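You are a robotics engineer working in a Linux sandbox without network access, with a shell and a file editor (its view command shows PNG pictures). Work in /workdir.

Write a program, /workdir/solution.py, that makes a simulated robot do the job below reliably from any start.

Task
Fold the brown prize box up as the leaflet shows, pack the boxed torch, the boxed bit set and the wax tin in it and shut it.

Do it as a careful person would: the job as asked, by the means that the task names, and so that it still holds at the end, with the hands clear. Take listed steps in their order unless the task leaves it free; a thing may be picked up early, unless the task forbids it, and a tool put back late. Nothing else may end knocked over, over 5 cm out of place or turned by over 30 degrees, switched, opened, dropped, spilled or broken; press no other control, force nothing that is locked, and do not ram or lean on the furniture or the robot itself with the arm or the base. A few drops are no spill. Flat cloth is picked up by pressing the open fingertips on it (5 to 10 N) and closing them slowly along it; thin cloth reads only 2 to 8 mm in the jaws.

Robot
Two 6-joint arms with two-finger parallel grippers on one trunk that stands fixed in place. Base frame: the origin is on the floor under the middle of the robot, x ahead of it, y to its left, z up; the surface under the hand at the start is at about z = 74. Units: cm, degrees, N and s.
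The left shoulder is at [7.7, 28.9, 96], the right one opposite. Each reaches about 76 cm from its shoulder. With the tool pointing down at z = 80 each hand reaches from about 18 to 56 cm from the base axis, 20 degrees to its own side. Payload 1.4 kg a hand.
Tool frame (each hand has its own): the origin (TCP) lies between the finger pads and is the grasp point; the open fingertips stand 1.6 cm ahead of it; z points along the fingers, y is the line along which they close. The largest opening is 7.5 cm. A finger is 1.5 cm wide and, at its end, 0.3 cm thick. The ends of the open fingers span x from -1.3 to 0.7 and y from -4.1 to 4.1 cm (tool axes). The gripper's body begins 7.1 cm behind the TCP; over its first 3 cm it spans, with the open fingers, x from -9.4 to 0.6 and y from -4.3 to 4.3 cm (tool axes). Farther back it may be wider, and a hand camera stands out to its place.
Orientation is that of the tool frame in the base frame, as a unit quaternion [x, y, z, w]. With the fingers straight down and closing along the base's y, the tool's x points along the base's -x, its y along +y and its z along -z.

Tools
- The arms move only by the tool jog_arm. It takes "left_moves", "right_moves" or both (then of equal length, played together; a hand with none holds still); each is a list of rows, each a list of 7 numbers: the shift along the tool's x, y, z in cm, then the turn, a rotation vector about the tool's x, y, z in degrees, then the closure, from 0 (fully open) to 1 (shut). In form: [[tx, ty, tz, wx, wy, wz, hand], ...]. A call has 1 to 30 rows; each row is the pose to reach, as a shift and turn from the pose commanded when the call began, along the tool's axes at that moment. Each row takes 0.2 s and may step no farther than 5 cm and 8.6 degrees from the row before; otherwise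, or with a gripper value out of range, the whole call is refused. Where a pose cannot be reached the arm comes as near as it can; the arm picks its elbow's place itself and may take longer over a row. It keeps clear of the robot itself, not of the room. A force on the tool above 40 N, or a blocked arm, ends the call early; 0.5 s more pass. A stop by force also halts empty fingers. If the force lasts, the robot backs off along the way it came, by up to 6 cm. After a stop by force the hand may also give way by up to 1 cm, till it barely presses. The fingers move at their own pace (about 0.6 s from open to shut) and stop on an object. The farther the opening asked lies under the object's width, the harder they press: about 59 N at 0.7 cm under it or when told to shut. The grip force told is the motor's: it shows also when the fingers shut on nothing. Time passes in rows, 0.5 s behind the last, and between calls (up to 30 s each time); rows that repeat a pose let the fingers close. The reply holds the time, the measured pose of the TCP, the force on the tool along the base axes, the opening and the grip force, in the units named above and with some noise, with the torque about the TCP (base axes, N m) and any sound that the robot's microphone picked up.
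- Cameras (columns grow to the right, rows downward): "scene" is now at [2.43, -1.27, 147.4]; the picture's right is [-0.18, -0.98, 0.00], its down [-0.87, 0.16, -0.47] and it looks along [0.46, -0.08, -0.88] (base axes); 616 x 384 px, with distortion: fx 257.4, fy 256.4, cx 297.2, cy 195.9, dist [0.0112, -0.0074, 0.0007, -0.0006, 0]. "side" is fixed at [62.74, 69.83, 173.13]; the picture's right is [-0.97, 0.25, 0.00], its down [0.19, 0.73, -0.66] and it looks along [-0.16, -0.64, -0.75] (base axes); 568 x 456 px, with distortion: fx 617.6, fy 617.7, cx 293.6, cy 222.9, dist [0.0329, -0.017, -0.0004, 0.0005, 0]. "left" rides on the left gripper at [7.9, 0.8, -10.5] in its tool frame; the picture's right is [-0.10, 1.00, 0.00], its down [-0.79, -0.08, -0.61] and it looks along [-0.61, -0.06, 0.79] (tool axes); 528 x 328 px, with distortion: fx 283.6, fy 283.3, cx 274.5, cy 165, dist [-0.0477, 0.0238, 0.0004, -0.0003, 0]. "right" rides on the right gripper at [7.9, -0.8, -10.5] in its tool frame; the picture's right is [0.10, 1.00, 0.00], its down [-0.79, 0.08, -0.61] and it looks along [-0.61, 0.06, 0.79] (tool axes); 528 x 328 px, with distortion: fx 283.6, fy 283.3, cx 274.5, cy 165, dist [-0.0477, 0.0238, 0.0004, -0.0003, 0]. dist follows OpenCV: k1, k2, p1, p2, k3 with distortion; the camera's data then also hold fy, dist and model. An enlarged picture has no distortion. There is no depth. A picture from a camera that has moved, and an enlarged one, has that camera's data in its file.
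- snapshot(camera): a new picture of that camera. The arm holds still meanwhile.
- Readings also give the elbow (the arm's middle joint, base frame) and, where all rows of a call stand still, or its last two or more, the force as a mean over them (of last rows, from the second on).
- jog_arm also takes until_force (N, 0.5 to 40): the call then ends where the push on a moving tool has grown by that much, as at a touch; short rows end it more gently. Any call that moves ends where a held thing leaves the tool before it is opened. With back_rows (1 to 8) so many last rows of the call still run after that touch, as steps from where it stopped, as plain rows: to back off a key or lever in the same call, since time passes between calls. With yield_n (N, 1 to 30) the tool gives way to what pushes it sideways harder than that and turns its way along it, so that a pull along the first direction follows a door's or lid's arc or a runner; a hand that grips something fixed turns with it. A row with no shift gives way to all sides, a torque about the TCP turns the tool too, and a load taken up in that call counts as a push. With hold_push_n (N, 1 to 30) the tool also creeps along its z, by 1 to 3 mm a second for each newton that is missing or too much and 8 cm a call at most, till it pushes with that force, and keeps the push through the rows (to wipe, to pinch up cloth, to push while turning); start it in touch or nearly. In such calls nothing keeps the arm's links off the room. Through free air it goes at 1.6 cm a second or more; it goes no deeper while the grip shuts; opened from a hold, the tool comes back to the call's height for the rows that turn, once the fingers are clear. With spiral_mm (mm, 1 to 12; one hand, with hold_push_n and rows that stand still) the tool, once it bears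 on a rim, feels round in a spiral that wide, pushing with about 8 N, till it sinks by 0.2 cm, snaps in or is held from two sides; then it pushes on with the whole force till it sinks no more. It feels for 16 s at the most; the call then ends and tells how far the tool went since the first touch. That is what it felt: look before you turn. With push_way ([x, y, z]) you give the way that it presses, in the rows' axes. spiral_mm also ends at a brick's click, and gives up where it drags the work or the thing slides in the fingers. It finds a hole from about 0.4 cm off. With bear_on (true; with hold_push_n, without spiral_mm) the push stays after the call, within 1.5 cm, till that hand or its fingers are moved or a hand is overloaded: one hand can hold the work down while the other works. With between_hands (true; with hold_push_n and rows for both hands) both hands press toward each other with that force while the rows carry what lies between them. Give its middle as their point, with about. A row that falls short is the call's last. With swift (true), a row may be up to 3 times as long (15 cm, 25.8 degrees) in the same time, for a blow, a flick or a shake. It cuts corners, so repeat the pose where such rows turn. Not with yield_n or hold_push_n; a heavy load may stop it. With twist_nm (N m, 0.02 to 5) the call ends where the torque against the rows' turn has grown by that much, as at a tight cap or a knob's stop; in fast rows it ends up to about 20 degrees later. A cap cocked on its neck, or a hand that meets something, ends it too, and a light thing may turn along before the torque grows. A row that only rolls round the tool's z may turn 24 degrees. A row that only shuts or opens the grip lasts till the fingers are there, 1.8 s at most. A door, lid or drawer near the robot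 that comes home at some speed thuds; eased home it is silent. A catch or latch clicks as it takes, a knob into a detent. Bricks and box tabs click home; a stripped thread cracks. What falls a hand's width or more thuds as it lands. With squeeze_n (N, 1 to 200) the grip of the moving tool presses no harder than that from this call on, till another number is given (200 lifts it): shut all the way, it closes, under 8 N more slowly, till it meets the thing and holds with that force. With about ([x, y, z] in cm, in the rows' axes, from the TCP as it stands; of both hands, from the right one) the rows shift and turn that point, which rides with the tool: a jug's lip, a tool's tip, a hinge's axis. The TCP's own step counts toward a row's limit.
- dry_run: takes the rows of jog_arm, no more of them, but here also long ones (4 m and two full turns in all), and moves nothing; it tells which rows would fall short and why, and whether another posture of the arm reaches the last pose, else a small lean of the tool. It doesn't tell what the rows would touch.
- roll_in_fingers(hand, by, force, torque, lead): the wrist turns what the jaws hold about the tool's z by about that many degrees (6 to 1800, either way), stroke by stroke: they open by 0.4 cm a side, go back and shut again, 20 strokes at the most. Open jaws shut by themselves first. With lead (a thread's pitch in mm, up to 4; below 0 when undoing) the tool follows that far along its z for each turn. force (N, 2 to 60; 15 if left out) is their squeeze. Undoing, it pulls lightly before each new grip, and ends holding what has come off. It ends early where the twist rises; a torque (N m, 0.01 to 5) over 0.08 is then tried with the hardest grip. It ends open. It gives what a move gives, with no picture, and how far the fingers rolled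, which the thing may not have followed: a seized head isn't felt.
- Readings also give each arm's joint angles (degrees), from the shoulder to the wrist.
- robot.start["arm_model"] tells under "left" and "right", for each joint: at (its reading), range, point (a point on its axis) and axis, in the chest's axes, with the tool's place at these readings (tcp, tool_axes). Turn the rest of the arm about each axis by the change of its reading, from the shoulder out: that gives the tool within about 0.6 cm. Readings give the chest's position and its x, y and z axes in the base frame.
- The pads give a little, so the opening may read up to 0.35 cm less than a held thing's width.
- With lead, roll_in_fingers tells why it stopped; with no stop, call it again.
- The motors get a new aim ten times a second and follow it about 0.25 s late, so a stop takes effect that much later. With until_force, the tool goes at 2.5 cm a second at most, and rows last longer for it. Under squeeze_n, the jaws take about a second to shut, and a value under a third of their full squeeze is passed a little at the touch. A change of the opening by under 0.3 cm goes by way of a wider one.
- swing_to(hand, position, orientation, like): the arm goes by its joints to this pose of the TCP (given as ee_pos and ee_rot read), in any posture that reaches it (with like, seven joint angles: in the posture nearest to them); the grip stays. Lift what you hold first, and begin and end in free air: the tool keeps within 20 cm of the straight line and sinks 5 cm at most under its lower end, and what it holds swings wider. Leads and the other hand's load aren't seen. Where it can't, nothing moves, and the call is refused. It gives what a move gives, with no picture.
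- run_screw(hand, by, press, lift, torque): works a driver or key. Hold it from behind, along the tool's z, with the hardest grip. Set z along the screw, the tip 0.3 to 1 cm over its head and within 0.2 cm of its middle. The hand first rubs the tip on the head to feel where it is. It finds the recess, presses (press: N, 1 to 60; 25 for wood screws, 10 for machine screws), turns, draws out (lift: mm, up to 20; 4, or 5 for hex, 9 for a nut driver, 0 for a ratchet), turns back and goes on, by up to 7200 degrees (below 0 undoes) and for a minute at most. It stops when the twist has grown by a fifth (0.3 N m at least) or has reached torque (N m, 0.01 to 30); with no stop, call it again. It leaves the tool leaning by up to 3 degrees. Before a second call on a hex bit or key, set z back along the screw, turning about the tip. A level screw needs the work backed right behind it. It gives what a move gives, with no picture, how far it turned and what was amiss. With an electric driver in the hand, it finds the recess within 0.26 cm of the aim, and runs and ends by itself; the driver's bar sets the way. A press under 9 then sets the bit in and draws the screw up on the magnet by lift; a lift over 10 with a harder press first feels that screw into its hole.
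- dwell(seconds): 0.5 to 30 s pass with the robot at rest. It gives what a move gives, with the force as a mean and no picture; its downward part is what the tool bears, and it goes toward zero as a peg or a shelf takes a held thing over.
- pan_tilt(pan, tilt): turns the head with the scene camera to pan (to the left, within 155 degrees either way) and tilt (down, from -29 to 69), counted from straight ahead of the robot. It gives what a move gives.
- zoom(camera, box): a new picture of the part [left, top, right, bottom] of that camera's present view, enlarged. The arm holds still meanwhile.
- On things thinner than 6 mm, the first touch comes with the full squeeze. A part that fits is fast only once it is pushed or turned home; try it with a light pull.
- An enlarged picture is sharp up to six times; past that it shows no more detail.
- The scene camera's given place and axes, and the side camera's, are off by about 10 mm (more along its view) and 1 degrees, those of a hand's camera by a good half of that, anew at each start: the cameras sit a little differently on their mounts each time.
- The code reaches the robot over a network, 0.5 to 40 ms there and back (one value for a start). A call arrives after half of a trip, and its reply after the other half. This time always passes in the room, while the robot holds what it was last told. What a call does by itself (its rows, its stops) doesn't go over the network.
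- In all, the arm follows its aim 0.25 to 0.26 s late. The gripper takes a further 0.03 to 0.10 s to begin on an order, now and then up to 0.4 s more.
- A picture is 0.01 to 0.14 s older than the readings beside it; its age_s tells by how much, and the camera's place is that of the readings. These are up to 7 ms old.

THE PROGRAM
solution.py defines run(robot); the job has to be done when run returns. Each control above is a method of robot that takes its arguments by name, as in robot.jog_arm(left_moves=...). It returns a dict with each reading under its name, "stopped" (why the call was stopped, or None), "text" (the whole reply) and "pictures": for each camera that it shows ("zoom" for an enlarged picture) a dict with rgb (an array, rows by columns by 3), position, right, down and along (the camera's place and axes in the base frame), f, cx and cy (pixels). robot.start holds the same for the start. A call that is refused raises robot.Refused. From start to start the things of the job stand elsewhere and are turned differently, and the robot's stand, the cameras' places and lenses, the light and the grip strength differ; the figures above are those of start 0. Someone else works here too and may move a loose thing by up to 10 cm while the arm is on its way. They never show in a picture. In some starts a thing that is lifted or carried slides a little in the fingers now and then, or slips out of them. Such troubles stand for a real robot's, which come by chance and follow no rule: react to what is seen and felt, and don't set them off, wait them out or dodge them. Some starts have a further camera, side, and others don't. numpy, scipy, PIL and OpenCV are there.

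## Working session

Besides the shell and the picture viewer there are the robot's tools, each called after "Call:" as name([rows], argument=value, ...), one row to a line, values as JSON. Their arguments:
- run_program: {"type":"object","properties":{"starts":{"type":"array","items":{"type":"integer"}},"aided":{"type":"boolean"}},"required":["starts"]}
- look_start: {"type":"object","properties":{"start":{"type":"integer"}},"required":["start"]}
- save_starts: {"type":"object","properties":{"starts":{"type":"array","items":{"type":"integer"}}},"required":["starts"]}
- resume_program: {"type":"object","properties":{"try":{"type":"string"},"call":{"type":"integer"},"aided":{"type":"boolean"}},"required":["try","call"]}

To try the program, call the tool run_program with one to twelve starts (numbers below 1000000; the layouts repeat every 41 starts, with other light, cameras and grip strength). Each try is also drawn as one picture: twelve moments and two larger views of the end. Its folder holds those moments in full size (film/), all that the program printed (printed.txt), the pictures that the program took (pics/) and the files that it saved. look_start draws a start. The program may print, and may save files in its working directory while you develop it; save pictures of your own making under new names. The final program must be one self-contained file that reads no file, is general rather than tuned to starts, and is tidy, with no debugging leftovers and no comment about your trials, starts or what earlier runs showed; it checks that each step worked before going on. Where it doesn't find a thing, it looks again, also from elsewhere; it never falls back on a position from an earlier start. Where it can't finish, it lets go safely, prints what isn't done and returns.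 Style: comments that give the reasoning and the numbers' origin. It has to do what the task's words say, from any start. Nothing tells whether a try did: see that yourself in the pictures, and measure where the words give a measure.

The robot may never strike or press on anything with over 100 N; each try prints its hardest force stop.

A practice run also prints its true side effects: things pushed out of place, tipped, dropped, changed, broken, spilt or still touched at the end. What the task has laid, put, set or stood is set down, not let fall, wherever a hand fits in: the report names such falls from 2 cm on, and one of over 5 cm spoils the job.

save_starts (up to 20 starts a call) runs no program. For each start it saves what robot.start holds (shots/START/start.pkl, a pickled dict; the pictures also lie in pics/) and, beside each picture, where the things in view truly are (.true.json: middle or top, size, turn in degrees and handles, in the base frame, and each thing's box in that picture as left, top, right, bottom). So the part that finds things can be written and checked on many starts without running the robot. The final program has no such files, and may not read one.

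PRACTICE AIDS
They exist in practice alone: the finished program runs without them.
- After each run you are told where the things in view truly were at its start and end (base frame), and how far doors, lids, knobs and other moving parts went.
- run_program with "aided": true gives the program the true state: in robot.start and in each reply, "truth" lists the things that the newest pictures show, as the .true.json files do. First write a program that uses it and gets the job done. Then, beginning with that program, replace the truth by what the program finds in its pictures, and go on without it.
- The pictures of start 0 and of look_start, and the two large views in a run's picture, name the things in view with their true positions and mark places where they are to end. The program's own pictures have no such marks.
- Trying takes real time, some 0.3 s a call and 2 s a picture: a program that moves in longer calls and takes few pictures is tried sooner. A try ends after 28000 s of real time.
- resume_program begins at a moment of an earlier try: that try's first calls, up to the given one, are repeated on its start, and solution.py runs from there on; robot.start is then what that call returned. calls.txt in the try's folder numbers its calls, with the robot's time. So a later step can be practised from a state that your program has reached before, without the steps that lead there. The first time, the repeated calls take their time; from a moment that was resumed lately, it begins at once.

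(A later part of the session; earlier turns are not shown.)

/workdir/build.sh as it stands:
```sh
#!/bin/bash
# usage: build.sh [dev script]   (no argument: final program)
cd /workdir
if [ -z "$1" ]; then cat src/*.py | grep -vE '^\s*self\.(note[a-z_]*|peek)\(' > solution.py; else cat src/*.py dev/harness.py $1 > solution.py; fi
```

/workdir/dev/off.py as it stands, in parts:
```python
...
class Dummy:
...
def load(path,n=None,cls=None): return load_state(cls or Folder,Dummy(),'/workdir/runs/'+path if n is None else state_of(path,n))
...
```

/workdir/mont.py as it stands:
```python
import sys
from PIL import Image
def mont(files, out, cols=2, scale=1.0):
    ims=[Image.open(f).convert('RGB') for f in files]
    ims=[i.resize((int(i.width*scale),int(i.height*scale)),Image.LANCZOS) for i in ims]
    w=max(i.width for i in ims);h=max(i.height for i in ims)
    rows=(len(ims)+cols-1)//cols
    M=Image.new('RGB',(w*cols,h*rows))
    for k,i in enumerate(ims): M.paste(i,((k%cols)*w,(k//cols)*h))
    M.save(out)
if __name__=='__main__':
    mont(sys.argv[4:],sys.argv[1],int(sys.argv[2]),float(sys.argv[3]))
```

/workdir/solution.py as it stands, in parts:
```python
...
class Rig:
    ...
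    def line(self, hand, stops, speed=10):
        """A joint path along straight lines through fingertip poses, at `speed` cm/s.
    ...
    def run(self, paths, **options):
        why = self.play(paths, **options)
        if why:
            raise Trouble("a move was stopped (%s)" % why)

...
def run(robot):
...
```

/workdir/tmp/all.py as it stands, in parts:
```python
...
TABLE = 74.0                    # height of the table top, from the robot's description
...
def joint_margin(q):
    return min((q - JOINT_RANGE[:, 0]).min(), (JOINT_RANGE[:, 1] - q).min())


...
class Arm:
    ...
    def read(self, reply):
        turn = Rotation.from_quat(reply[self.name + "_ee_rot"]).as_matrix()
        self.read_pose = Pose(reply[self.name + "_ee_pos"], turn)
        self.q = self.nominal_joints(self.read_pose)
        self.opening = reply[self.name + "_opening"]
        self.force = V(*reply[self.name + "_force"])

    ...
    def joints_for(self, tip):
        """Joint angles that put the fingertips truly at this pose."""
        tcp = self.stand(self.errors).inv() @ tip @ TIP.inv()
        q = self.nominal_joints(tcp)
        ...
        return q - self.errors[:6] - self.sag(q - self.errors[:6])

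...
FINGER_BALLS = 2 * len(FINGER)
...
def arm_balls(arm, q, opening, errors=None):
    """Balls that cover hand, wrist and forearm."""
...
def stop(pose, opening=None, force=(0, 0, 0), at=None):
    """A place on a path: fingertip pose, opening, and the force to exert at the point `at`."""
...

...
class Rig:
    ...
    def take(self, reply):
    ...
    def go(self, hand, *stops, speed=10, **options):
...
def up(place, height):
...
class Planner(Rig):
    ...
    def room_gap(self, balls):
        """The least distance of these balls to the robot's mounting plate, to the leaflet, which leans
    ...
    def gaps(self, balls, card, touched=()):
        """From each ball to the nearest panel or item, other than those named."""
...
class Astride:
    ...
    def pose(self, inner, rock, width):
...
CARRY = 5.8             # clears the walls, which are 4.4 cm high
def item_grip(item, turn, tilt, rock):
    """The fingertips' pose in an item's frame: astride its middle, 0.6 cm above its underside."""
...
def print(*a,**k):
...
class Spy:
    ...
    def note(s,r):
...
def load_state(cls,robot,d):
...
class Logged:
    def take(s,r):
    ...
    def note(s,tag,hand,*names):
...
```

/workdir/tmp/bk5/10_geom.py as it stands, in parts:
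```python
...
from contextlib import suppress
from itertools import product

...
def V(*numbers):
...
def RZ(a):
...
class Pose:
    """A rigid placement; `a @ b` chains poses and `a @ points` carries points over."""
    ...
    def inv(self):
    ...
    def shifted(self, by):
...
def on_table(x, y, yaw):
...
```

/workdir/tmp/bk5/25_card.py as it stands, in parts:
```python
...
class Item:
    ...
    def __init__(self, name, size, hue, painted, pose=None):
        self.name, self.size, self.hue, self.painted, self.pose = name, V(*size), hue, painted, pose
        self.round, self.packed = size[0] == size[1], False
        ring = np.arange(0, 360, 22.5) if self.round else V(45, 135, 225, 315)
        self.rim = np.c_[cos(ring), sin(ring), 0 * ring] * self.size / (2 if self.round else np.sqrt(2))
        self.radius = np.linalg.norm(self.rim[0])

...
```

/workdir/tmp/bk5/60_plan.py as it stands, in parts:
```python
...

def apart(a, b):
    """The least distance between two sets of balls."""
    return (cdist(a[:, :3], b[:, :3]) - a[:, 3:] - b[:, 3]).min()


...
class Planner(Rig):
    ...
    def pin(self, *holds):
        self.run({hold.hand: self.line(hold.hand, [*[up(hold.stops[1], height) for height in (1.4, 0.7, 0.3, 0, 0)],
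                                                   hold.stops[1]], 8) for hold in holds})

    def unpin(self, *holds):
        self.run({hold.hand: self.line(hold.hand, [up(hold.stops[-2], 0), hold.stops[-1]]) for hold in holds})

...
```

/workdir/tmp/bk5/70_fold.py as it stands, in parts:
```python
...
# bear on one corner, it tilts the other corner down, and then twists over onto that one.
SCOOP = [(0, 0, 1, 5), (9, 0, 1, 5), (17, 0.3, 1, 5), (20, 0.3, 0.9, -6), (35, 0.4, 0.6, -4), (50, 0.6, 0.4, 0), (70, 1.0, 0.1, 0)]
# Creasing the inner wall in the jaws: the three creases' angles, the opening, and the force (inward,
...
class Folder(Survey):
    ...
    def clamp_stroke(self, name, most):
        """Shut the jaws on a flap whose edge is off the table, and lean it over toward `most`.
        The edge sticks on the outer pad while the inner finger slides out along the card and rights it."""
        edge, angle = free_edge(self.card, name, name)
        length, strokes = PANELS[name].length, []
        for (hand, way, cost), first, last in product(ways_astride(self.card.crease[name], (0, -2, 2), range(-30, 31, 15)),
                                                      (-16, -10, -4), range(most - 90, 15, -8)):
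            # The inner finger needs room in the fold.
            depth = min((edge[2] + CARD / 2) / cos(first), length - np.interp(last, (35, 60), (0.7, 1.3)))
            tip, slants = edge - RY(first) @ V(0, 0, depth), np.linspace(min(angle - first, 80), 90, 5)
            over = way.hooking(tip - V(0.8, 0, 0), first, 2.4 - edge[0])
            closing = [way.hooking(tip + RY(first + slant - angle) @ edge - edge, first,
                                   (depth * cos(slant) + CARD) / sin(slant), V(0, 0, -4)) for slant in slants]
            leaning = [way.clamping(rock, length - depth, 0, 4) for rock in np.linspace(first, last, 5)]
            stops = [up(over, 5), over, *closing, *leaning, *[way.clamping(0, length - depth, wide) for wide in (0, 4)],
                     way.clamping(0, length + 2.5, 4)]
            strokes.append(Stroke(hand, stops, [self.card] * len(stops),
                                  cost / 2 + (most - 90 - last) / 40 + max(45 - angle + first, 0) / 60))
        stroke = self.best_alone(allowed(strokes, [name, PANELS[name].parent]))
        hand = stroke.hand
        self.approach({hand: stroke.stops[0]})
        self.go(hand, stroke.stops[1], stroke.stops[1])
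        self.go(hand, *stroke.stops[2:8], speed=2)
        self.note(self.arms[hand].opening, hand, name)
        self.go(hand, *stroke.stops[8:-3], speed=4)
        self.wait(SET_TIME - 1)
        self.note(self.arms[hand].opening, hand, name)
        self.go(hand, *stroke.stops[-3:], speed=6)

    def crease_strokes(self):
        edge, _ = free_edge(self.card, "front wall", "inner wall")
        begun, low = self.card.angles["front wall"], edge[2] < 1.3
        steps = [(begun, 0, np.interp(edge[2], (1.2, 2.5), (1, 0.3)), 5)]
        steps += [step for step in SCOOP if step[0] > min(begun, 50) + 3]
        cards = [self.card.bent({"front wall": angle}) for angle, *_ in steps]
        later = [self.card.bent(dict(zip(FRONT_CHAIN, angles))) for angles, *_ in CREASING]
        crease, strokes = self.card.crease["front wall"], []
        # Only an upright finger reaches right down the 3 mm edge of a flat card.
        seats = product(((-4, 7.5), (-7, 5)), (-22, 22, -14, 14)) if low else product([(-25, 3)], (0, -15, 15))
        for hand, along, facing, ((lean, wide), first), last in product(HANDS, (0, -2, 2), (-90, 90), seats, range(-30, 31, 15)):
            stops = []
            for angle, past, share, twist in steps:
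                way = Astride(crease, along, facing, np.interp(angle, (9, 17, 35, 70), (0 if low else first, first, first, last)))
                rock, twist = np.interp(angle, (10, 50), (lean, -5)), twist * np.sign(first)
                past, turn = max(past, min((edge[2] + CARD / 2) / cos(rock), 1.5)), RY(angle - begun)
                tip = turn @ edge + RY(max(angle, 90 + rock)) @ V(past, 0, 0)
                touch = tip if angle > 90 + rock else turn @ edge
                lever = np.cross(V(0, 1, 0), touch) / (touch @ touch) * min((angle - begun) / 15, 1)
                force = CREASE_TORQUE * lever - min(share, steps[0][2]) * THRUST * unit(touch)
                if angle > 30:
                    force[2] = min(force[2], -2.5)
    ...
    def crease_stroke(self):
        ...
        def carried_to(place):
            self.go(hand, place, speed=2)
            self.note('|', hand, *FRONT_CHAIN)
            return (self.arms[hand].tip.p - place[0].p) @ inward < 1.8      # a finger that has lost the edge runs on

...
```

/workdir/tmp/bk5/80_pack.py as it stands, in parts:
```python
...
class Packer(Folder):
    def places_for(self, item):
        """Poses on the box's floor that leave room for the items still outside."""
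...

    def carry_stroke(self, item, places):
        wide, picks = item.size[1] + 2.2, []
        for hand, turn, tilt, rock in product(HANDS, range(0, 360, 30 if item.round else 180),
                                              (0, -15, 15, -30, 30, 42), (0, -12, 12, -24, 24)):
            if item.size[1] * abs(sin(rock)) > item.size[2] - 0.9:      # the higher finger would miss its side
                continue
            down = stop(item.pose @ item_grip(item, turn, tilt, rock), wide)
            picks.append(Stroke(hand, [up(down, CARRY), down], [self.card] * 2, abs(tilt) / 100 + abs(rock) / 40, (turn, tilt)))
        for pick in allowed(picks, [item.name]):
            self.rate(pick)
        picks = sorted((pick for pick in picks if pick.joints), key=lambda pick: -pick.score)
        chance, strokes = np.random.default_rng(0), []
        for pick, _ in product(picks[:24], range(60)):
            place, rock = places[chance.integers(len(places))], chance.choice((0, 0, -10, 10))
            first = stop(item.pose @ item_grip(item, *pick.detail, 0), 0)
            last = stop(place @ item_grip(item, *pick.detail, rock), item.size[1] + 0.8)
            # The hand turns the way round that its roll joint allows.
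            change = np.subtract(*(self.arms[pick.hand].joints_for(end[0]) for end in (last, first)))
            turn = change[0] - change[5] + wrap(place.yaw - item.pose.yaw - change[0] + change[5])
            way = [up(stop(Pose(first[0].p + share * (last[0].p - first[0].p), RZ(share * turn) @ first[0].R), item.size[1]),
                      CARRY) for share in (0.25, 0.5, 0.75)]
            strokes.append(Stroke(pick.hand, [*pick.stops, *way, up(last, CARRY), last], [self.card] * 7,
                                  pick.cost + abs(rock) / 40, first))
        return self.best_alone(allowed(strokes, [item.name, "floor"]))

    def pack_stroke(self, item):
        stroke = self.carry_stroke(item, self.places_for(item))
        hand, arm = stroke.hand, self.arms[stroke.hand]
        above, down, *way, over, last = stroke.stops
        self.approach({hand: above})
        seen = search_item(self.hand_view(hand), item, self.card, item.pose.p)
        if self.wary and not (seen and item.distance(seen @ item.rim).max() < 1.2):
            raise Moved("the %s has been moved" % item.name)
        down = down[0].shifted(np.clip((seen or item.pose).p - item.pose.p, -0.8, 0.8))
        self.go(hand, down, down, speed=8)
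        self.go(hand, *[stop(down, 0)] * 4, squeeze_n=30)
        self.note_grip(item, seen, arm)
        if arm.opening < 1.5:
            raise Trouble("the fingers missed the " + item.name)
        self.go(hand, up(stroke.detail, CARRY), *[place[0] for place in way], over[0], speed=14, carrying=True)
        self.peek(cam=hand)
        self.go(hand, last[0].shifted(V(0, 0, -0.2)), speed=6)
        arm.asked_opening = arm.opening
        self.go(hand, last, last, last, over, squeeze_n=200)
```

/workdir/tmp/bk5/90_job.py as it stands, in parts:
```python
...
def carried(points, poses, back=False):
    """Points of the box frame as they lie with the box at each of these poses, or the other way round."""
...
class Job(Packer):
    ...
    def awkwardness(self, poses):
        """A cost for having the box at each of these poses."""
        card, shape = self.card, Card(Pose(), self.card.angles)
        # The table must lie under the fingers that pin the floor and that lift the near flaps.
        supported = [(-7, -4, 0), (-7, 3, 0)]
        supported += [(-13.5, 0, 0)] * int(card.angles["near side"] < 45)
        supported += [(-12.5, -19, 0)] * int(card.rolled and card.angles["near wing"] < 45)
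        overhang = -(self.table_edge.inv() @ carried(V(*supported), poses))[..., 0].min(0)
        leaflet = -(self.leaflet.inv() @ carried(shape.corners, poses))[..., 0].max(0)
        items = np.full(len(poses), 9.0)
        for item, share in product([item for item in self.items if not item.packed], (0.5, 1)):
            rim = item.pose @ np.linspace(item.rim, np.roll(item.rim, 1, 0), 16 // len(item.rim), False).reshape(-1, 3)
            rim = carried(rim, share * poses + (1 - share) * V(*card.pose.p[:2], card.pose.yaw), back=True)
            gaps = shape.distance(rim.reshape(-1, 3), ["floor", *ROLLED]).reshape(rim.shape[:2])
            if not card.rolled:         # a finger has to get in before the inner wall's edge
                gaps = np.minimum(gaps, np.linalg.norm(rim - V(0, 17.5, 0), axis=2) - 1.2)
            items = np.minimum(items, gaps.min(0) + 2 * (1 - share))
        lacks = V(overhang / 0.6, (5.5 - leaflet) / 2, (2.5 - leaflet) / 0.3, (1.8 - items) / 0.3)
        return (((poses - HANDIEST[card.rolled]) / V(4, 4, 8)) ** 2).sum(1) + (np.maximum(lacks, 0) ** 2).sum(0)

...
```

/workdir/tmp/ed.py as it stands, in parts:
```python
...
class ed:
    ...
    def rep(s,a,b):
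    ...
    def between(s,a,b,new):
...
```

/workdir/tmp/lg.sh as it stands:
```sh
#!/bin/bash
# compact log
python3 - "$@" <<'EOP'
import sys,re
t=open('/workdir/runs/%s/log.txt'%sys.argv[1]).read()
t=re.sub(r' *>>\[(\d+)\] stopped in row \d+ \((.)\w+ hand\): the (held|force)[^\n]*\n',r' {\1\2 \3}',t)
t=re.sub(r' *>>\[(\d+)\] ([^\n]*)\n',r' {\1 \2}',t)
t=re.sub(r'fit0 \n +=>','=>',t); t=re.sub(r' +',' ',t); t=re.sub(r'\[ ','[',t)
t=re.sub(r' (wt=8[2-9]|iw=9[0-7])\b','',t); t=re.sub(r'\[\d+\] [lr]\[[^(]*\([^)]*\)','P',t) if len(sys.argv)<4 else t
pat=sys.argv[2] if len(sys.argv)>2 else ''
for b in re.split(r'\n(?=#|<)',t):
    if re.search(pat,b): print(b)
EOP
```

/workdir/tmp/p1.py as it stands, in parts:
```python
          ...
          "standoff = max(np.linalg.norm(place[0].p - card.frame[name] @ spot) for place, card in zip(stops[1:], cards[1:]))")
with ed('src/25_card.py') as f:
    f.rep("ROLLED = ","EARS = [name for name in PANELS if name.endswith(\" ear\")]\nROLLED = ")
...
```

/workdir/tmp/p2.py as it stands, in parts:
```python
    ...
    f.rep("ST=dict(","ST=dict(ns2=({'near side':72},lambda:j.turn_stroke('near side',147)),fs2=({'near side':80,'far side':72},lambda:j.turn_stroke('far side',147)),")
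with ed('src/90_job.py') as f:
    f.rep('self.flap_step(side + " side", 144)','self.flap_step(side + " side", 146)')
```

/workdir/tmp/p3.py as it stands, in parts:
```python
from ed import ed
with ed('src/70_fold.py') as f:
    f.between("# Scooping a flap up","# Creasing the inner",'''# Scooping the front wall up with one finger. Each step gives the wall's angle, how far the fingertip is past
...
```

```bash
cd /workdir && cat dev/off.py | head -20; cat > tmp/q.py <<'EOF'
exec(open('/workdir/dev/off.py').read())
S=pickle.load(open(f'/workdir/runs/079_start17/states.pkl','rb'))
j=load_state(Job,Dummy(),S[452]); item=j.items[0]; print(item.pose.p,item.pose.yaw,j.leaflet.p,j.clutter)
arm=j.arms['left']
for turn,tilt,rock in product((0,180),(0,-15,15,-30,30,42,-42),(0,)):
    down = stop(item.pose @ item_grip(item, turn, tilt, rock), 5.4)
    out=[]
    for p in (down,up(down,CARRY)):
        q=arm.joints_for(p[0]); b=arm_balls(arm,q,5.4); body=b[FINGER_BALLS:]
        out+=[q.round(),'room %.1f'%j.room_gap(b),'tab %.1f'%(body[:,2]-body[:,3]-TABLE-2).min()]
    if joint_margin(q)>-10: print(turn,tilt,rock,*out)
EOF
OMP_NUM_THREADS=1 python tmp/q.py; python mont.py tmp/m.png 2 1.0 $(ls runs/079_start17/pics/*scene.png | tail -1) shots/17/pics/000_side.png
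```

```text
import sys,runpy,pickle,glob,json
src=''.join(open(f).read() for f in sorted(glob.glob('/workdir/src/*.py')))+open('/workdir/dev/harness.py').read()
exec(compile(src,'/workdir/tmp/all.py','exec')); open('/workdir/tmp/all.py','w').write(src)
class Dummy:
    def __init__(s): s._r=s; s.truth={}
def load(path,n=None,cls=None): return load_state(cls or Folder,Dummy(),'/workdir/runs/'+path if n is None else state_of(path,n))
def trace(run,calls,hand):
    S=pickle.load(open(glob.glob(f'/workdir/runs/{run:03d}_*/states.pkl')[0],'rb'))
    for n in calls:
        if n not in S: continue
        j=load_state(Folder,Dummy(),S[n]); a=j.arms[hand]; B=j.card.pose.inv(); t=B@a.tip; g=B@a.target
        c=true_card(S[n]['truth'].values()); d=B@j.fix@c.pose
        print(n,'f-',t@V(0,-a.opening/2,0),'f+',t@V(0,a.opening/2,0),'err',t.p-g.p,to_rotvec(t.R@g.R.T).round(1),'o %.2f/%.2f'%(a.opening,a.asked_opening),'F',(B.R@a.felt).round(0),'box',d.p[:2])
from PIL import Image
def pic(f):
    d=json.load(open(f[:-4]+'.json')); d['rgb']=np.array(Image.open(f).convert('RGB')); return d
def save(ims,cols=2,scale=1,out='/workdir/tmp/m.png'):
    ims=[cv2.resize(i,None,fx=scale,fy=scale,interpolation=cv2.INTER_AREA) for i in ims]; h=max(i.shape[0] for i in ims); w=max(i.shape[1] for i in ims)
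    M=np.zeros((h*((len(ims)-1)//cols+1),w*cols,3),np.uint8)
    for k,i in enumerate(ims): M[k//cols*h:k//cols*h+i.shape[0],k%cols*w:k%cols*w+i.shape[1]]=i if i.ndim==3 else i[...,None]
[64.09 14.64 75.3 ] 149.1097067978514 [58.54  9.42 74.  ] 23.407506423584923
0 0 0 [-15.  87.  12.  81.  -1.  16.] room -0.5 tab 5.8 [-15.  82.  12.  86.  -1.  16.] room 0.7 tab 10.4
0 15 0 [-13.  86.  12.  67.  -6.  16.] room -0.4 tab 6.2 [-13.  81.  12.  73.  -6.  16.] room 0.6 tab 11.2
0 30 0 [-12.  82.  22.  46. -11.  16.] room -1.1 tab 3.7 [-12.  81.  12.  58. -11.  16.] room -0.5 tab 9.5
0 42 0 [-11.  65.  62.  12. -15.  14.] room -0.5 tab 0.9 [-11.  60.  59.  21. -15.  14.] room 1.0 tab 6.7
```

```bash
cd /workdir && cat > tmp/p4.py <<'EOF'
from ed import ed
with ed('src/70_fold.py') as f:
    f.rep("SCOOP = [(0, 0, 1, 5), (9, 0, 1, 5), (17, 0.3, 1, 5), (20, 0.3, 0.9, -6), (35, 0.4, 0.6, -4), (50, 0.6, 0.4, 0), (70, 1.0, 0.1, 0)]",
          "SCOOP = [(0, 0, 0.9, 5), (9, 0, 0.8, 5), (11, 0.3, 0.75, 5), (15, 0.3, 0.75, -6), (35, 0.4, 0.6, -4), (50, 0.6, 0.4, 0),\n         (70, 1.0, 0.1, 0)]")
    f.rep("(9, 17, 35, 70)","(9, 11, 35, 70)")
    f.rep("(1.2, 2.5), (1, 0.3)), 5)]","(1.2, 2.5), (0.9, 0.3)), 5)]")
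    f.rep("self.go(hand, place, speed=2)\n            self.note('|'","self.go(hand, place, speed=1.3)\n            self.note('|'")
with ed('src/25_card.py') as f:
    f.rep("        self.radius = ","        self.rim = np.linspace(self.rim, np.roll(self.rim, 1, 0), 16 // len(ring), False).reshape(-1, 3)\n        self.radius = ")
with ed('src/90_job.py') as f:
    f.rep("""            rim = item.pose @ np.linspace(item.rim, np.roll(item.rim, 1, 0), 16 // len(item.rim), False).reshape(-1, 3)
            rim = carried(rim, share""","""            rim = carried(item.pose @ item.rim, share""")
with ed('src/80_pack.py') as f:
    f.rep("(0, -15, 15, -30, 30, 42)","(0, -15, 15, -30, 30, 37, 44)")
    f.rep("""        for pick, _ in product(picks[:24], range(60)):""","""        for pick in islice(cycle(picks[:24]), 1200 if places else 0):""")
    f.rep("""            way = [up(stop(Pose(first[0].p + share * (last[0].p - first[0].p), RZ(share * turn) @ first[0].R), item.size[1]),
                      CARRY) for share in (0.25, 0.5, 0.75)]
""","""            # The way goes toward the robot first, so that the item clears the leaflet's end.
            way = [up(stop(Pose(first[0].p + V(2 - share, share, 1) * share * (last[0].p - first[0].p),
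                                RZ(share * turn) @ first[0].R), item.size[1]), CARRY) for share in (0.25, 0.5, 0.75)]
""")
    f.rep("    def carry_stroke(",'''    def nearer_places(self, item):
        """Free poses on the table at which an item that lies far out is easier to take."""
        foot, places = self.arms["left"].foot, []
        reach = min(np.linalg.norm((item.pose.p - foot)[:2]) - 6, 50)
        for x, y, yaw in product(range(28, 56, 3), range(-12, 30, 3), range(0, 360, 20)):
            place = on_table(x, y, yaw).shifted(V(0, 0, item.size[2] / 2))
            room = np.c_[place @ item.rim, np.full(len(item.rim), 3.0)]
            if 30 < np.linalg.norm((place.p - foot)[:2]) < reach and min(
                    self.room_gap(room), self.gaps(room, self.card, [item.name]).min(),
                    (self.table_edge.inv() @ room[:, :3])[:, 0].min() - 3) > 0:
                places.append(place)
        return places

    def carry_stroke(''')
    f.rep("""        stroke = self.carry_stroke(item, self.places_for(item))
""","""        try:
            stroke = self.carry_stroke(item, self.places_for(item))
        except NoRoom:          # the slanting grip that reaches far out doesn't fit into the box
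            stroke = self.carry_stroke(item, self.nearer_places(item))
""")
with ed('src/10_geom.py') as f:
    f.rep("from itertools import product","from itertools import cycle, islice, product")
EOF
PYTHONPATH=tmp python tmp/p4.py; cat > tmp/q.py <<'EOF'
exec(open('/workdir/dev/off.py').read())
import time
S=pickle.load(open(f'/workdir/runs/079_start17/states.pkl','rb'))
class J(Logged,Job):
    def dry_run(s,r): return []
j=load_state(J,Dummy(),S[452]); item=j.items[0]; j.demand=-2
for P in (j.places_for,j.nearer_places):
    t=time.time(); pl=P(item)
    try: k=j.carry_stroke(item,pl); print(k.stops[-1][0].p,k.cost)
    except Trouble as e: print(e)
    print(len(pl),time.time()-t)
EOF
OMP_NUM_THREADS=1 python tmp/q.py
```

```text
<-0.45 l[33 14]z[-3  5]> [ 34.71 -10.91  75.23] 0.6699999999999999
168 3.087651491165161
<-0.45 l[33 14]z[-3  5]> [48.97  5.84 74.93] 0.6699999999999999
22 3.172311305999756
```

```bash
cd /workdir && cat > tmp/p5.py <<'EOF'
from ed import ed
with ed('src/70_fold.py') as f:
    f.rep("""        self.go(hand, stroke.stops[1], stroke.stops[1])
        self.go(hand, *stroke.stops[2:8], speed=2)""","""        self.go(hand, *landing(stroke.stops[1]))
        self.go(hand, *stroke.stops[2:8], speed=2)""")
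with ed('src/60_plan.py') as f:
    f.rep("def apart(a, b):",'''def landing(place):
    """Stops that bring the fingers down on a place softly."""
    return [up(place, height) for height in (1.4, 0.7, 0.3, 0, 0)]


def apart(a, b):''')
    f.between("        self.run({hold.hand: self.line(hold.hand, [*[up(","\n    def unpin","        self.run({hold.hand: self.line(hold.hand, [*landing(hold.stops[1]), hold.stops[1]], 8) for hold in holds})\n")
EOF
PYTHONPATH=tmp python tmp/p5.py; bash build.sh dev/x.py; python -m pyflakes solution.py | head
```

```text
python3.13: No module named pyflakes
```

Call:
run_program(starts=[58,19], aided=true)

```text
start 58: the program ran to its end; ended at 1377 s after 786 calls; force stops 0; side effects: none; picture: runs/080_start58/film.png
truly, at the start (base frame, cm): brown prize box middle [42.4, -6.5, 74.1], turned -178.0 degrees; boxed torch middle [66.4, 14.8, 75.3], turned -32.0 degrees; brown prize box inside top [42.4, -6.7, 74.3], turned -178.0 degrees; boxed bit set middle [41.6, 14.2, 75.0], turned 145.0 degrees; wax tin middle [51.8, 18.1, 75.0], turned 72.0 degrees; brown prize box right side middle [31.7, -7.0, 74.1], turned to 0.0 degrees (shut 90.0, open 0.0); brown prize box right back ear middle [32.1, -16.6, 74.1], turned to 0.0 degrees (shut 90.0, open 0.0); brown prize box back wall middle [42.8, -16.3, 74.1], turned to -0.0 degrees (shut 90.0, open 0.0); brown prize box right front ear middle [31.3, 2.9, 74.1], turned to -0.0 degrees (shut 90.0, open 0.0); brown prize box right lid wing middle [33.4, -26.1, 74.1], turned to 0.0 degrees (shut 90.0, open 0.0); thumb nut middle [35.2, 45.5, 74.6], turned -90.0 degrees; thumb nut middle [35.2, 39.5, 74.6], turned -90.0 degrees; brown prize box front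 wall middle [42.0, 3.2, 74.1], turned to -0.0 degrees (shut 90.0, open 0.0); brown prize box lid middle [43.2, -25.4, 74.1], turned to 0.0 degrees (shut 90.0, open 0.0); brown prize box wall top middle [41.9, 5.6, 74.1], turned to 0.0 degrees (shut 90.0, open 0.0); steel ball middle [42.3, 44.0, 75.9], turned -90.0 degrees
truly, at the end (base frame, cm): brown prize box middle [34.5, 12.4, 74.1], turned -161.0 degrees; boxed torch middle [34.2, 8.5, 75.6], turned 7.0 degrees; brown prize box inside top [34.6, 12.2, 74.3], turned -161.0 degrees; boxed bit set middle [36.8, 14.7, 75.3], turned -161.0 degrees; wax tin middle [28.8, 13.7, 75.3], turned 96.0 degrees; thumb nut middle [35.2, 39.5, 74.6], turned -90.0 degrees; brown prize box wall top middle [32.1, 19.3, 78.2], turned to 92.9 degrees (shut 90.0, open 0.0); thumb nut middle [35.2, 45.5, 74.6], turned -90.0 degrees; steel ball middle [42.3, 36.0, 75.9], turned -90.0 degrees; steel ball middle [42.3, 40.0, 75.9], turned -90.0 degrees; steel ball middle [42.3, 32.0, 75.9], turned -90.0 degrees; brown prize box front wall middle [32.0, 19.6, 76.2], turned to 89.3 degrees (shut 90.0, open 0.0); brown prize box inner wall middle [32.2, 18.9, 76.2], turned to 86.1 degrees (shut 90.0, open 0.0); steel ball middle [42.3, 44.0, 75.9], turned -90.0 degrees; brown prize box right front ear middle [26.3, 17.3, 76.2], turned to 89.5 degrees (shut 90.0, open 0.0); brown prize box left front ear middle [37.9, 21.3, 76.2], turned to 89.5 degrees (shut 90.0, open 0.0)
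truly, parts that move: brown prize box right side turns from 90 (shut) to 0 (open) degrees: 0 at the start, 0 to 136.7 on the way, 89.8 at the end; brown prize box right back ear turns from 90 (shut) to 0 (open) degrees: 0 at the start, -3.3 to 147.8 on the way, 85.2 at the end; brown prize box back wall turns from 90 (shut) to 0 (open) degrees: -0 at the start, -0.5 to 90.7 on the way, 32.5 at the end; brown prize box right front ear turns from 90 (shut) to 0 (open) degrees: -0 at the start, -3.1 to 144.7 on the way, 89.5 at the end; brown prize box right lid wing turns from 90 (shut) to 0 (open) degrees: 0 at the start, 0 to 125.1 on the way, 71.1 at the end; brown prize box front wall turns from 90 (shut) to 0 (open) degrees: -0 at the start, -0.1 to 92.8 on the way, 89.3 at the end; brown prize box lid turns from 90 (shut) to 0 (open) degrees: 0 at the start, -0.5 to 106.6 on the way, 65.4 at the end; brown prize box wall top turns from 90 (shut) to 0 (open) degrees: 0 at the start, -0.2 to 99.4 on the way, 92.9 at the end
 mo liNS beNS beNS liFS beFS beNFE beFFE beFFE crIW raFW roFW mo roFW roFW mo beNBE beFBE beFBE liNW beNW liFW beFW liLF beLF liL raBW paBT!N paBT!N mo paBT paBBS paWT shL DONE
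end call 786 t 1376.2 cpu 160

start 19: the program ran to its end; ended at 1469 s after 811 calls; force stops 1, the hardest at 40 N; side effects: none; picture: runs/080_start19/film.png
truly, at the start (base frame, cm): brown prize box middle [35.8, -17.9, 74.1], turned 159.0 degrees; boxed torch middle [53.9, 16.6, 75.3], turned -37.0 degrees; brown prize box inside top [35.7, -18.0, 74.3], turned 159.0 degrees; boxed bit set middle [41.5, 9.3, 75.0], turned 51.0 degrees; wax tin middle [32.8, 5.8, 75.0], turned -38.0 degrees; steel ball middle [37.3, 27.0, 75.9], turned -90.0 degrees; teal cell middle [41.5, 28.8, 75.7], turned -90.0 degrees; steel ball middle [37.3, 31.0, 75.9], turned -90.0 degrees; brown prize box right side middle [25.8, -14.1, 74.1], turned to 0.0 degrees (shut 90.0, open 0.0); brown prize box right front ear middle [29.2, -4.9, 74.1], turned to -0.0 degrees (shut 90.0, open 0.0); brown prize box front wall middle [39.2, -8.8, 74.1], turned to -0.0 degrees (shut 90.0, open 0.0); brown prize box wall top middle [40.0, -6.5, 74.1], turned to -0.0 degrees (shut 90.0, open 0.0); steel ball middle [37.3, 35.0, 75.9], turned -90.0 degrees; brown prize box inner wall middle [40.9, -4.3, 74.1], turned to 0.0 degrees (shut 90.0, open 0.0); thumb nut middle [30.2, 34.5, 74.6], turned -90.0 degrees; control board middle [46.4, 33.0, 76.8], turned -90.0 degrees
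truly, at the end (base frame, cm): brown prize box middle [32.4, -5.1, 74.1], turned -167.0 degrees; boxed torch middle [30.4, -3.3, 75.6], turned -152.0 degrees; brown prize box inside top [32.4, -5.3, 74.3], turned -167.0 degrees; boxed bit set middle [36.5, -7.4, 75.3], turned 28.0 degrees; wax tin middle [30.1, -9.9, 75.3], turned -70.0 degrees; thumb nut middle [30.2, 34.5, 74.6], turned -90.0 degrees; thumb nut middle [30.2, 40.5, 74.6], turned -90.0 degrees; steel ball middle [37.3, 35.0, 75.9], turned -90.0 degrees; steel ball middle [37.3, 39.0, 75.9], turned -90.0 degrees; steel ball middle [37.3, 31.0, 75.9], turned -90.0 degrees; steel ball middle [37.3, 27.0, 75.9], turned -90.0 degrees; teal cell middle [41.5, 37.2, 75.7], turned -90.0 degrees; teal cell middle [41.5, 28.8, 75.7], turned -90.0 degrees; control board middle [46.4, 33.0, 76.8], turned -90.0 degrees; parts rest middle [45.5, 33.0, 74.8], turned -90.0 degrees; brown prize box back wall middle [34.1, -12.6, 76.2], turned to 90.4 degrees (shut 90.0, open 0.0)
truly, parts that move: brown prize box right side turns from 90 (shut) to 0 (open) degrees: 0 at the start, 0 to 137 on the way, 89.2 at the end; brown prize box right front ear turns from 90 (shut) to 0 (open) degrees: -0 at the start, -3.4 to 144.1 on the way, 89.5 at the end; brown prize box front wall turns from 90 (shut) to 0 (open) degrees: -0 at the start, -0 to 92.4 on the way, 89.3 at the end; brown prize box wall top turns from 90 (shut) to 0 (open) degrees: -0 at the start, -0.4 to 90.8 on the way, 90.2 at the end; brown prize box inner wall turns from 90 (shut) to 0 (open) degrees: 0 at the start, 0 to 112.2 on the way, 88.8 at the end; brown prize box lid turns from 90 (shut) to 0 (open) degrees: -0 at the start, -1.7 to 92.3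 on the way, 92.3 at the end; brown prize box right lid wing turns from 90 (shut) to 0 (open) degrees: 0 at the start, 0 to 132.3 on the way, 86.5 at the end; brown prize box lid flap turns from 90 (shut) to 0 (open) degrees: 0 at the start, 0 to 141.8 on the way, 88 at the end
 mo liNS mo beNS beNS liFS beFS beFS beNFE beFFE beFFE crIW raFW roFW mo roFW mo roFW mo beNBE beNBE beFBE beFBE liNW beNW liFW beFW liLF beLF liL raBW paBT paBBS paWT shL DONE
end call 811 t 1468.6 cpu 113
```

```bash
cd /workdir && bash tmp/lg.sh 080_start58 'crease|front wall|move|pack|shut' | sed 's/stopped (left hand): the held thing left the tool; the commanded pose is now the measured one/held/g' | cut -c1-700
```

```text
<0.80 r[-9 0]z[-1 0]> #66 move to (42.5,-13.0,-4.0) <1.00 l[-4 3]z[0 0] r[0 -19]z[0 0]> => [75 128s] (42.7,-12.5,-2.5) T (42.7,-12.5,-2.5) 
#197 crease inner wall <0.26 l[-2 15]z[0 1] r[4 -6]z[1 -6]> (-22, -30, -7):0e-0.0,0.1 |:4,2,2e0.2,-0.2 |:6,4,4e0.2,-0.0 |:8,6,6e0.2,-0.1 |:17,12,10e-0.1,-0.8 :68,24,12e-0.8,0.6 :9,88,19e0.6,-0.2 => [216 439s] (40.5,-12.3,-2.9) fw=34 wt=3 iw=53 T (40.4,-12.3,-2.9) fw=28 wt=49 iw=8 ns=79 fs=74 fbe=-3 
#216 raise front wall <1.00 l[0 13]z[0 6] r[-4 -4]z[0 0]> P fw=92 wt=50 iw=8 ns=79 nfe=102 fs=76 ffe=106 fbe=-3
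=> [229 462s] (40.5,-12.3,-3.0) fw=59 T (40.5,-12.3,-2.9) fw=52 wt=49 iw=8 ns=79 fs=76 fbe=-3 
#229 roll front wall <0.75 l[-4 7]z[-6 0] r[7 7]z[0 0]> <0.85 l[-4 11]z[0 6] r[-5 -4]z[-2 -5]> :93,45,8,103e0.1,0.5 9:87,55,12,95,80/3.6 8:52,98,18,88,90/3.7 9:55,96,19,109,90/3.4 9:57,96,18,123,90/2.7 9:58,97,18,128,90/1.9 9:58,96,18,130,90/1.1 0.8:69,95,15e0.7,2.2 0.8:69,94,16e0.8,2.2 0.7:69,93,18e1.1,2.2 0.9:70,93,18e1.2,2.2 0.8:70,92,19e1.3,2.2 0.7:70,91,21e1.5,2.2 0.6:71,89,23e1.4,2.1 => [349 605s] (41.2,-10.0,-4.8) fw=60 wt=8 ns=79 nfe=87 fs=85 ffe=88 T (41.1,-10.1,-4.7) fw=52 wt=56 iw=11 nfe=83 fs=82 fbe=-3 
<0.55 l[-6 7]z[-3 0] r[7 7]z[3 -5]> <0.58 l[-6 10]z[3 6] r[-5 -4]z[-1 -3]> #351 move to (38.0,-10.0,-4.0) <0.92 l[4 3]z[0 0] r[0 -19]z[0 0]> => [360 626s] (38.6,-10.0,-5.3) T (38.5,-10.1,-4.9) fw=51 wt=56 iw=11 nfe=83 fs=82 fbe=-3 
#360 roll front wall <0.76 l[-4 7]z[-6 0] r[7 7]z[0 0]> <0.77 l[-4 10]z[0 6] r[0 -4]z[-2 -6]> :92,52,11,101e0.2,0.6 5:54,89,17,84,85/3.7 5:46,99,19,95,91/3.6 9:49,99,19,117,90/3.4 9:51,98,20,132,90/2.7 9:52,98,20,138,90/1.9 9:52,98,20,139,90/1.1 0.8:54,96,20e0.9,2.2 0.8:55,96,20e0.9,2.2 0.7:57,96,20e1.0,2.2 0.9:57,96,20e0.9,2.2 0.8:58,96,19e1.0,2.2 0.7:58,96,19e0.9,2.2 0.6:58,97,18e0.9,2.2 => [475 764s] (39.0,-13.7,-3.2) fw=56 wt=40 iw=55 ns=81 nfe=90 ffe=90 T (39.1,-13.8,-3.2) fw=53 wt=58 iw=11 nfe=84 ffe=87 fbe=-3 
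#475 roll front wall <0.54 l[-4 7]z[-5 0] r[7 7]z[2 -5]> <0.72 l[-4 8]z[2 7] r[-4 -4]z[1 -3]> :92,54,11,101e0.3,0.1 0:92,55,14,102,81e0.3,0.4 2:91,73,21,100,86e0.3,-0.2 0:91,98,55,92,91/3.4 0:90,98,56,91,91/2.8 0:88,87,76,90,90e0.5,-2.2 0:89,71,101,90,88e0.3,-1.9 {496l held} {504 heard: click, click}0.8:90,83,98e0.1,-0.2 => [512 819s] (38.8,-13.8,-2.2) fw=90 wt=90 ns=90 fs=90 T (38.7,-13.8,-2.0) wt=94 iw=86 fbe=-3 
<0.57 r[-9 -11]z[0 0] l[5 7]z[6 5]> #513 move to (36.5,-7.0,16.0) <1.00 l[-9 0]z[0 0]> => [520 837s] (36.3,-7.3,15.9) T (36.4,-7.2,15.7) wt=94 iw=86 fbe=-3 
#681 pack boxed torch TROUBLE NoRoom no hand can get there
[682] (35.8,-5.6,15.7) wt=93 iw=86 bw=52 l=5 lf=81 fbe=88
=> [684 1186s] (36.3,-7.5,14.8) T (36.6,-7.5,16.3) wt=93 iw=86 bw=52 l=5 lf=81 fbe=88 [34.9 11.6] [10.9 17.5] [21.6 18.7]
#684 pack boxed torch TROUBLE NoRoom no hand can get there
[685] (35.8,-5.6,15.7) wt=93 iw=86 bw=52 l=5 lf=81 fbe=88
=> [687 1186s] (36.3,-7.5,14.8) T (36.6,-7.5,16.3) wt=93 iw=86 bw=52 l=5 lf=81 fbe=88 [34.9 11.6] [10.9 17.4] [21.6 18.6]
<-0.43 l[33 9]z[-3 6]> #688 move to (38.0,-5.5,16.0) <1.00 l[-9 0]z[0 0]> fit5 
 => [695 1237s] (37.8,-5.6,15.8) fW=80 T (37.9,-5.5,16.0) wt=93 iw=86 l=4 lf=81 fbe=88 fW=77 [33.1 9.6] [9.2 15.8] [20. 16.8]
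#695 pack boxed torch <-0.43 l[33 9]z[-3 6]> grip 3.46 [0. 0.2] P wt=93 iw=86 l=4 lf=81 fbe=88 fW=77
fit7 
 => [708 1261s] (38.1,-6.2,15.6) fbe=89 T (38.2,-6.1,15.8) wt=93 iw=86 l=4 lf=81 fW=77 [-1.3 -3.2] [9. 16.5] [19.8 17.5]
#708 pack boxed bit set <1.00 l[9 17]z[0 0]> grip 4.18 [0. 0.1] P wt=93 iw=86 l=4 lf=81 fW=77
fit7 
 => [721 1280s] (38.2,-6.2,15.6) T (38.2,-6.1,15.8) wt=93 iw=86 l=4 lf=81 fW=77 [-1.3 -3.2] [2.8 1.5] [19.8 17.5]
#721 pack wax tin <0.75 l[20 18]z[0 0]> grip 4.54 [0.1 0.1] P wt=93 iw=86 l=4 lf=81 fW=77
fit8 
 => [734 1301s] (38.0,-6.3,16.7) T (38.1,-6.3,16.8) wt=93 iw=86 l=4 lf=81 fW=77 [-1.3 -3.3] [3. 1.5] [-4.7 3. ]
#734 shut lid <0.64 r[-7 -4]z[1 -8] l[10 -2]z[1 6]> <0.89 r[-3 -22]z[0 -5] l[-5 7]z[1 3]> :43,4,71,77e0.1,-0.0 :43,4,71,77e0.1,0.0 :65,7,71,77e0.2,-0.0 :82,8,71,77e0.3,-0.0 :91,20,71,77e0.1,0.0 :91,38,71,77e0.0,-0.0 :91,37,71,77e-0.1,-0.4 :91,36,71,77e0.1,0.0 :91,35,71,77e-0.0,0.1 P wt=93 iw=86 bw=91 l=35 lf=81 nbe=90 fW=77
P wt=93 iw=86 bw=91 l=38 lf=81 nbe=90 fW=78
P wt=93 iw=86 bw=91 l=38 lf=81 nbe=90 nW=79 fW=95
P wt=93 iw=86 l=45 lf=81 nbe=90 nW=84 fW=91
```

```bash
cd /workdir && bash tmp/lg.sh 080_start19 'crease|front wall|move|bend.*side|bend.*ear' | sed 's/stopped (left hand): the held thing left the tool; the commanded pose is now the measured one/held/g' | cut -c1-700
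```

```text
<0.83 r[-9 0]z[-1 0]> #65 move to (38.0,-16.0,0.0) <1.00 l[-4 3]z[0 0] r[0 -19]z[0 0]> => [74 135s] (38.8,-16.3,-10.3) T (38.8,-16.3,-10.2) 
<0.39 r[-10 0]z[-2 -3]> #103 move to (38.0,-16.0,0.0) <1.00 l[-4 3]z[0 0] r[0 -19]z[0 0]> => [112 206s] (38.5,-16.4,-5.9) T (38.6,-16.4,-5.9) 
#112 bend near side <0.49 r[-10 0]z[-3 -3]> 0.38:65e-0.3,-0.0 0.26:135e0.5,0.1 => [123 236s] (38.7,-16.5,-6.7) ns=78 T (38.7,-16.4,-6.7) 
#123 bend near side <0.79 r[-11 0]z[-2 -2] l[0 14]z[0 0]> held:137,e-0.1,0.1 => [134 262s] (38.7,-16.5,-6.6) ns=81 T (38.7,-16.5,-6.7) 
#165 bend far side <0.45 r[10 -2]z[2 0]> 0.22:77e0.7,-0.2 0.2:137e0.4,-0.2 => [176 348s] (36.3,-16.6,-3.3) fs=78 T (36.4,-16.5,-3.2) 
#176 bend far side <0.65 r[11 0]z[1 -6] l[0 14]z[0 0]> held:132,e-0.5,0.0 => [187 374s] (36.3,-16.6,-3.4) T (36.4,-16.5,-3.5) 
#187 bend near front ear <0.37 r[-9 11]z[-1 -3] l[5 15]z[3 5]> held:144,82e-0.2,0.1 => [199 409s] (36.3,-16.6,-3.5) nfe=84 T (36.4,-16.5,-3.4) ns=80 
#199 bend far front ear <0.31 l[9 11]z[1 6] r[-5 -18]z[0 0]> held:102,80e-0.1,0.0 => [210 439s] (36.4,-16.6,-3.6) ffe=55 T (36.4,-16.5,-3.5) fs=76 ffe=58 
#210 bend far front ear <0.67 l[7 11]z[-4 4] r[0 -18]z[0 0]> held:149,73e-0.2,-0.3 => [221 465s] (36.4,-16.6,-3.6) fs=76 ffe=82 T (36.4,-16.5,-3.5) fs=73 ffe=86 
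#221 crease inner wall <0.24 l[-2 15]z[0 1] r[4 -6]z[1 -6]> (-22, -30, -7):0e0.3,0.0 |:4,2,2e0.1,-0.3 |:6,4,4e0.2,-0.0 |:9,7,6e0.3,0.1 |:18,11,10e-0.2,-0.7 :67,24,13e-0.9,0.6 :9,83,24e0.6,-0.3 => [241 516s] (36.4,-16.6,-3.1) fw=27 wt=7 iw=51 T (36.3,-16.5,-2.9) fw=25 wt=47 iw=11 fs=73 ffe=86 
#241 raise front wall <1.00 l[0 13]z[0 6] r[-4 -4]z[0 0]> P fw=92 wt=50 iw=12 nfe=102 ffe=108
=> [254 540s] (36.3,-16.6,-2.9) fw=54 T (36.3,-16.5,-2.9) fw=52 wt=47 iw=11 ffe=86 
#254 roll front wall <0.44 l[-4 7]z[-3 0] r[7 7]z[2 -5]> <0.85 l[-4 11]z[0 6] r[0 -4]z[-3 -5]> :92,42,11,102e-0.1,0.6 9:88,53,14,96,79/3.6 9:79,67,19,87,82/3.6 9:66,83,27,87,88/3.5 9:67,85,30,89,90/2.9 9:72,57,67,88,90/2.3 9:80,27,105,89,90/1.5 {306l held}0.8:88,80,77e-0.0,2.0 {319r force}0.8:88,61,79e0.1,2.1 0.7:88,61,83e0.2,2.1 0.9:87,63,76e0.4,2.4 0.8:88,60,85e0.3,2.0 {362l held}0.7:86,57,70e0.4,2.3 0.6:87,53,75e0.5,2.4 fit0 => [388 714s] (37.8,-17.7,15.6) wt=38 iw=81 nfe=88 fs=80 T (37.8,-17.8,15.6) fw=52 wt=50 iw=59 nfe=83 
<0.63 l[-6 7]z[-3 0] r[7 7]z[1 -3]> <0.64 l[-6 8]z[2 7] r[-4 -4]z[-1 -3]> #390 move to (38.0,-14.5,-4.0) <0.86 l[4 3]z[-1 3] r[0 -19]z[0 0]> => [399 733s] (38.0,-15.5,5.7) fw=48 T (37.9,-15.5,5.9) wt=49 iw=59 nfe=83 
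#399 roll front wall <0.31 l[-4 7]z[-3 0] r[7 7]z[1 -6]> <0.77 l[-4 8]z[2 7] r[-4 -4]z[0 -3]> gain0.4 :92,40,54,97e0.1,-0.1 0:90,40,54,95,80e0.1,-0.2 0:87,37,75,90,80e0.0,-0.4 {411l held}0:47,22,95,84,82/4.1 0:47,27,95,89,86/4.1 0:46,30,96,97,90e0.3,-1.3 0:50,29,96,99,91e0.6,-0.9 0.8:54,30,96e0.4,-0.8 0.8:54,30,96e0.3,-0.7 0.7:54,30,96e0.2,-0.7 0.9:54,30,96e0.2,-0.6 0.8:54,30,96e0.2,-0.6 0.7:54,30,95e0.1,-0.6 0.6:55,29,95e0.1,-0.5 => [494 863s] (36.2,-16.6,4.4) fw=50 ffe=88 T (36.1,-16.6,4.7) fw=52 wt=37 iw=60 nfe=83 fs=79 ffe=86 
<0.43 l[-4 7]z[-5 0] r[7 7]z[1 -3]> <0.64 l[-4 8]z[-2 7] r[0 -4]z[-3 -5]> #496 move to (38.0,-14.5,-4.0) <0.87 l[-4 3]z[-1 3] r[0 -19]z[0 0]> => [505 882s] (37.7,-14.4,-1.7) T (37.7,-14.3,-1.3) wt=37 iw=60 nfe=83 fs=79 ffe=86 
#505 roll front wall <0.29 l[-4 7]z[-3 0] r[7 7]z[2 -5]> <0.75 l[-4 8]z[0 7] r[0 -4]z[-3 -5]> :92,37,56,99e0.1,-0.1 0:92,37,56,96,80e0.0,-0.3 0:91,34,73,95,80e0.0,-0.4 0:91,32,88,93,81/3.5 0:88,32,102,89,82/2.9 0:89,35,108,89,83e0.4,-0.2 0:89,41,112,89,85e0.3,-0.1 0.8:90,70,108e-0.0,-0.1 0.8:90,71,109e-0.0,-0.1 {538 heard: click, click}=> [545 943s] (37.9,-14.4,-1.0) fw=90 wt=90 ns=90 nfe=90 fs=90 ffe=90 T (37.8,-14.3,-0.8) 
<0.49 r[-9 -11]z[0 0] l[0 7]z[1 3]> #546 move to (35.0,-7.0,12.0) <1.00 r[-9 0]z[0 0]> => [553 961s] (35.0,-7.0,12.0) T (34.9,-7.0,12.1) 
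#553 bend near back ear <0.49 r[-9 -11]z[0 0] l[0 7]z[1 3]> held:104,89e-0.2,-0.1 => [564 990s] (35.0,-7.0,11.9) nbe=55 T (34.9,-7.1,12.1) nbe=59 
#564 bend near back ear <0.66 r[-7 -11]z[0 -3] l[5 7]z[0 0]> held:162,89e0.2,-0.8 => [575 1015s] (34.9,-7.0,12.1) nbe=77 T (34.9,-7.0,12.2) nbe=94 
#575 bend far back ear <0.43 r[9 -11]z[0 0] l[-5 7]z[1 3]> held:103,89e-0.2,-0.1 => [586 1046s] (34.9,-7.0,12.2) fbe=58 T (34.9,-7.0,12.3) nbe=94 
#586 bend far back ear <0.58 r[7 -11]z[-4 -5] l[-5 7]z[0 0]> held:152,89e0.0,-0.1 => [597 1071s] (34.9,-7.0,12.3) fbe=86 T (34.9,-7.0,12.3) nbe=94 fbe=88 
#618 bend near wing <0.87 r[-9 -19]z[-3 0]> 0.38:58e-0.4,-0.0 0.19:132e0.9,0.2 => [629 1136s] (34.8,-7.2,11.6) nW=75 T (34.7,-7.2,12.0) nbe=94 fbe=88 
```

```bash
cd /workdir && bash tmp/lg.sh 080_start58 . full | tail -17 | sed 's/wt=93 iw=86//' | cut -c1-260; python mont.py tmp/m.png 4 0.55 $(ls runs/080_start58/peek* | tail -10 | head -8)
```

```text
 => [721 1280s] (38.2,-6.2,15.6) T (38.2,-6.1,15.8)  l=4 lf=81 fW=77 [-1.3 -3.2] [2.8 1.5] [19.8 17.5]
#721 pack wax tin <0.75 l[20 18]z[0 0]> grip 4.54 [0.1 0.1] [729] l[-5.3 3.2 6.6]e[-0.1 0. -0.1]o4.5 (37.5,-4.1,16.0)  l=4 lf=81 fW=77
fit8 
 => [734 1301s] (38.0,-6.3,16.7) T (38.1,-6.3,16.8)  l=4 lf=81 fW=77 [-1.3 -3.3] [3. 1.5] [-4.7 3. ]
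#734 shut lid <0.64 r[-7 -4]z[1 -8] l[10 -2]z[1 6]> <0.89 r[-3 -22]z[0 -5] l[-5 7]z[1 3]> :43,4,71,77e0.1,-0.0 :43,4,71,77e0.1,0.0 :65,7,71,77e0.2,-0.0 :82,8,71,77e0.3,-0.0 :91,20,71,77e0.1,0.0 :91,38,71,77e0.0,-0.0 :91,37,71,77e-0.1,-0.4 :91,36,71,77e0.1,0.0 
[754] l[9.3 -1.5 7.8]e[0. 0.2 -0.7]o0.0 r[-6.5 -1.9 9.2]e[-0.4 0.4 -0.2]o6.2 (37.1,-4.2,15.8)  bw=91 l=38 lf=81 nbe=90 fW=78
[756] l[8.5 -1.3 7.9]e[-0.4 0.3 -0.5]o0.0 r[-6.2 -2.1 9.2]e[-0.4 0.4 -0.3]o5.4 (37.1,-4.1,15.6)  bw=91 l=38 lf=81 nbe=90 nW=79 fW=95
[758] l[9.8 -0.7 6.5]e[0.9 -0.3 0.8]o0.0 r[-4.7 -0.5 8.3]e[1.1 0.5 1.4]o5.5 (38.0,-2.7,16.4)  l=45 lf=81 nbe=90 nW=84 fW=91
<0.80 l[0 6]z[0 3] r[-3 -1]z[0 -6]> <0.77 r[0 -9]z[0 -6] l[0 6]z[0 3]> [768] l[0.4 4.8 10.2]e[0.4 -1. 1.2]o5.8 r[-0.3 -9.3 2.9]e[-0.3 -0. -0.2]o0.0 (36.8,-1.9,10.6)  bw=91 l=45 lf=81 nbe=90 nW=72 fW=76
[770] l[0.7 2.7 11.6]e[0.7 -2.1 2.2]o3.8 r[-0.3 -8. 2.9]e[-0.3 0.1 -0.2]o0.0 (36.9,-1.3,9.5)  bw=86 l=38 lf=105 nbe=89 nW=72 fW=76
[772] l[0.9 0.7 12. ]e[0.9 -3.8 3.1]o2.8 r[-0.4 -7.2 3.3]e[-0.4 0.8 0.1]o0.0 (37.1,-1.2,11.0)  bw=80 l=40 lf=125 nbe=89 nW=72 fW=76
[774] l[0.9 2.3 8.8]e[0.9 -3. 3.5]o2.7 r[-0.4 -7.3 3.3]e[-0.4 0.8 0.1]o0.0 (37.1,-1.1,10.2)  bw=91 l=44 lf=121 nbe=90 nW=72 fW=75
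[776] l[1. 2.9 8. ]e[1. -3. 3.1]o4.1 r[-0.3 -7.6 3.2]e[-0.3 0.5 0.1]o0.0 (37.1,-1.1,10.2)  bw=91 l=46 nbe=90 nW=71 fW=74
[780] l[0.6 3.6 5.8]e[0.6 -3.2 1.2]o4.8 r[-0.1 -10.3 4.5]e[-0. 0.1 -0.3]o0.0 (35.8,4.1,13.5)  bw=-0 l=107 lf=88 nW=71 fW=74
fit28 fit3 
 => [786 1376s] (50.1,34.7,0.2) bw=87 l=90 lf=88 nbe=90 nW=90 fW=87 T (35.3,10.4,18.9)  bw=32 l=65 lf=82 nbe=85 nW=71 fbe=88 fW=74 
```

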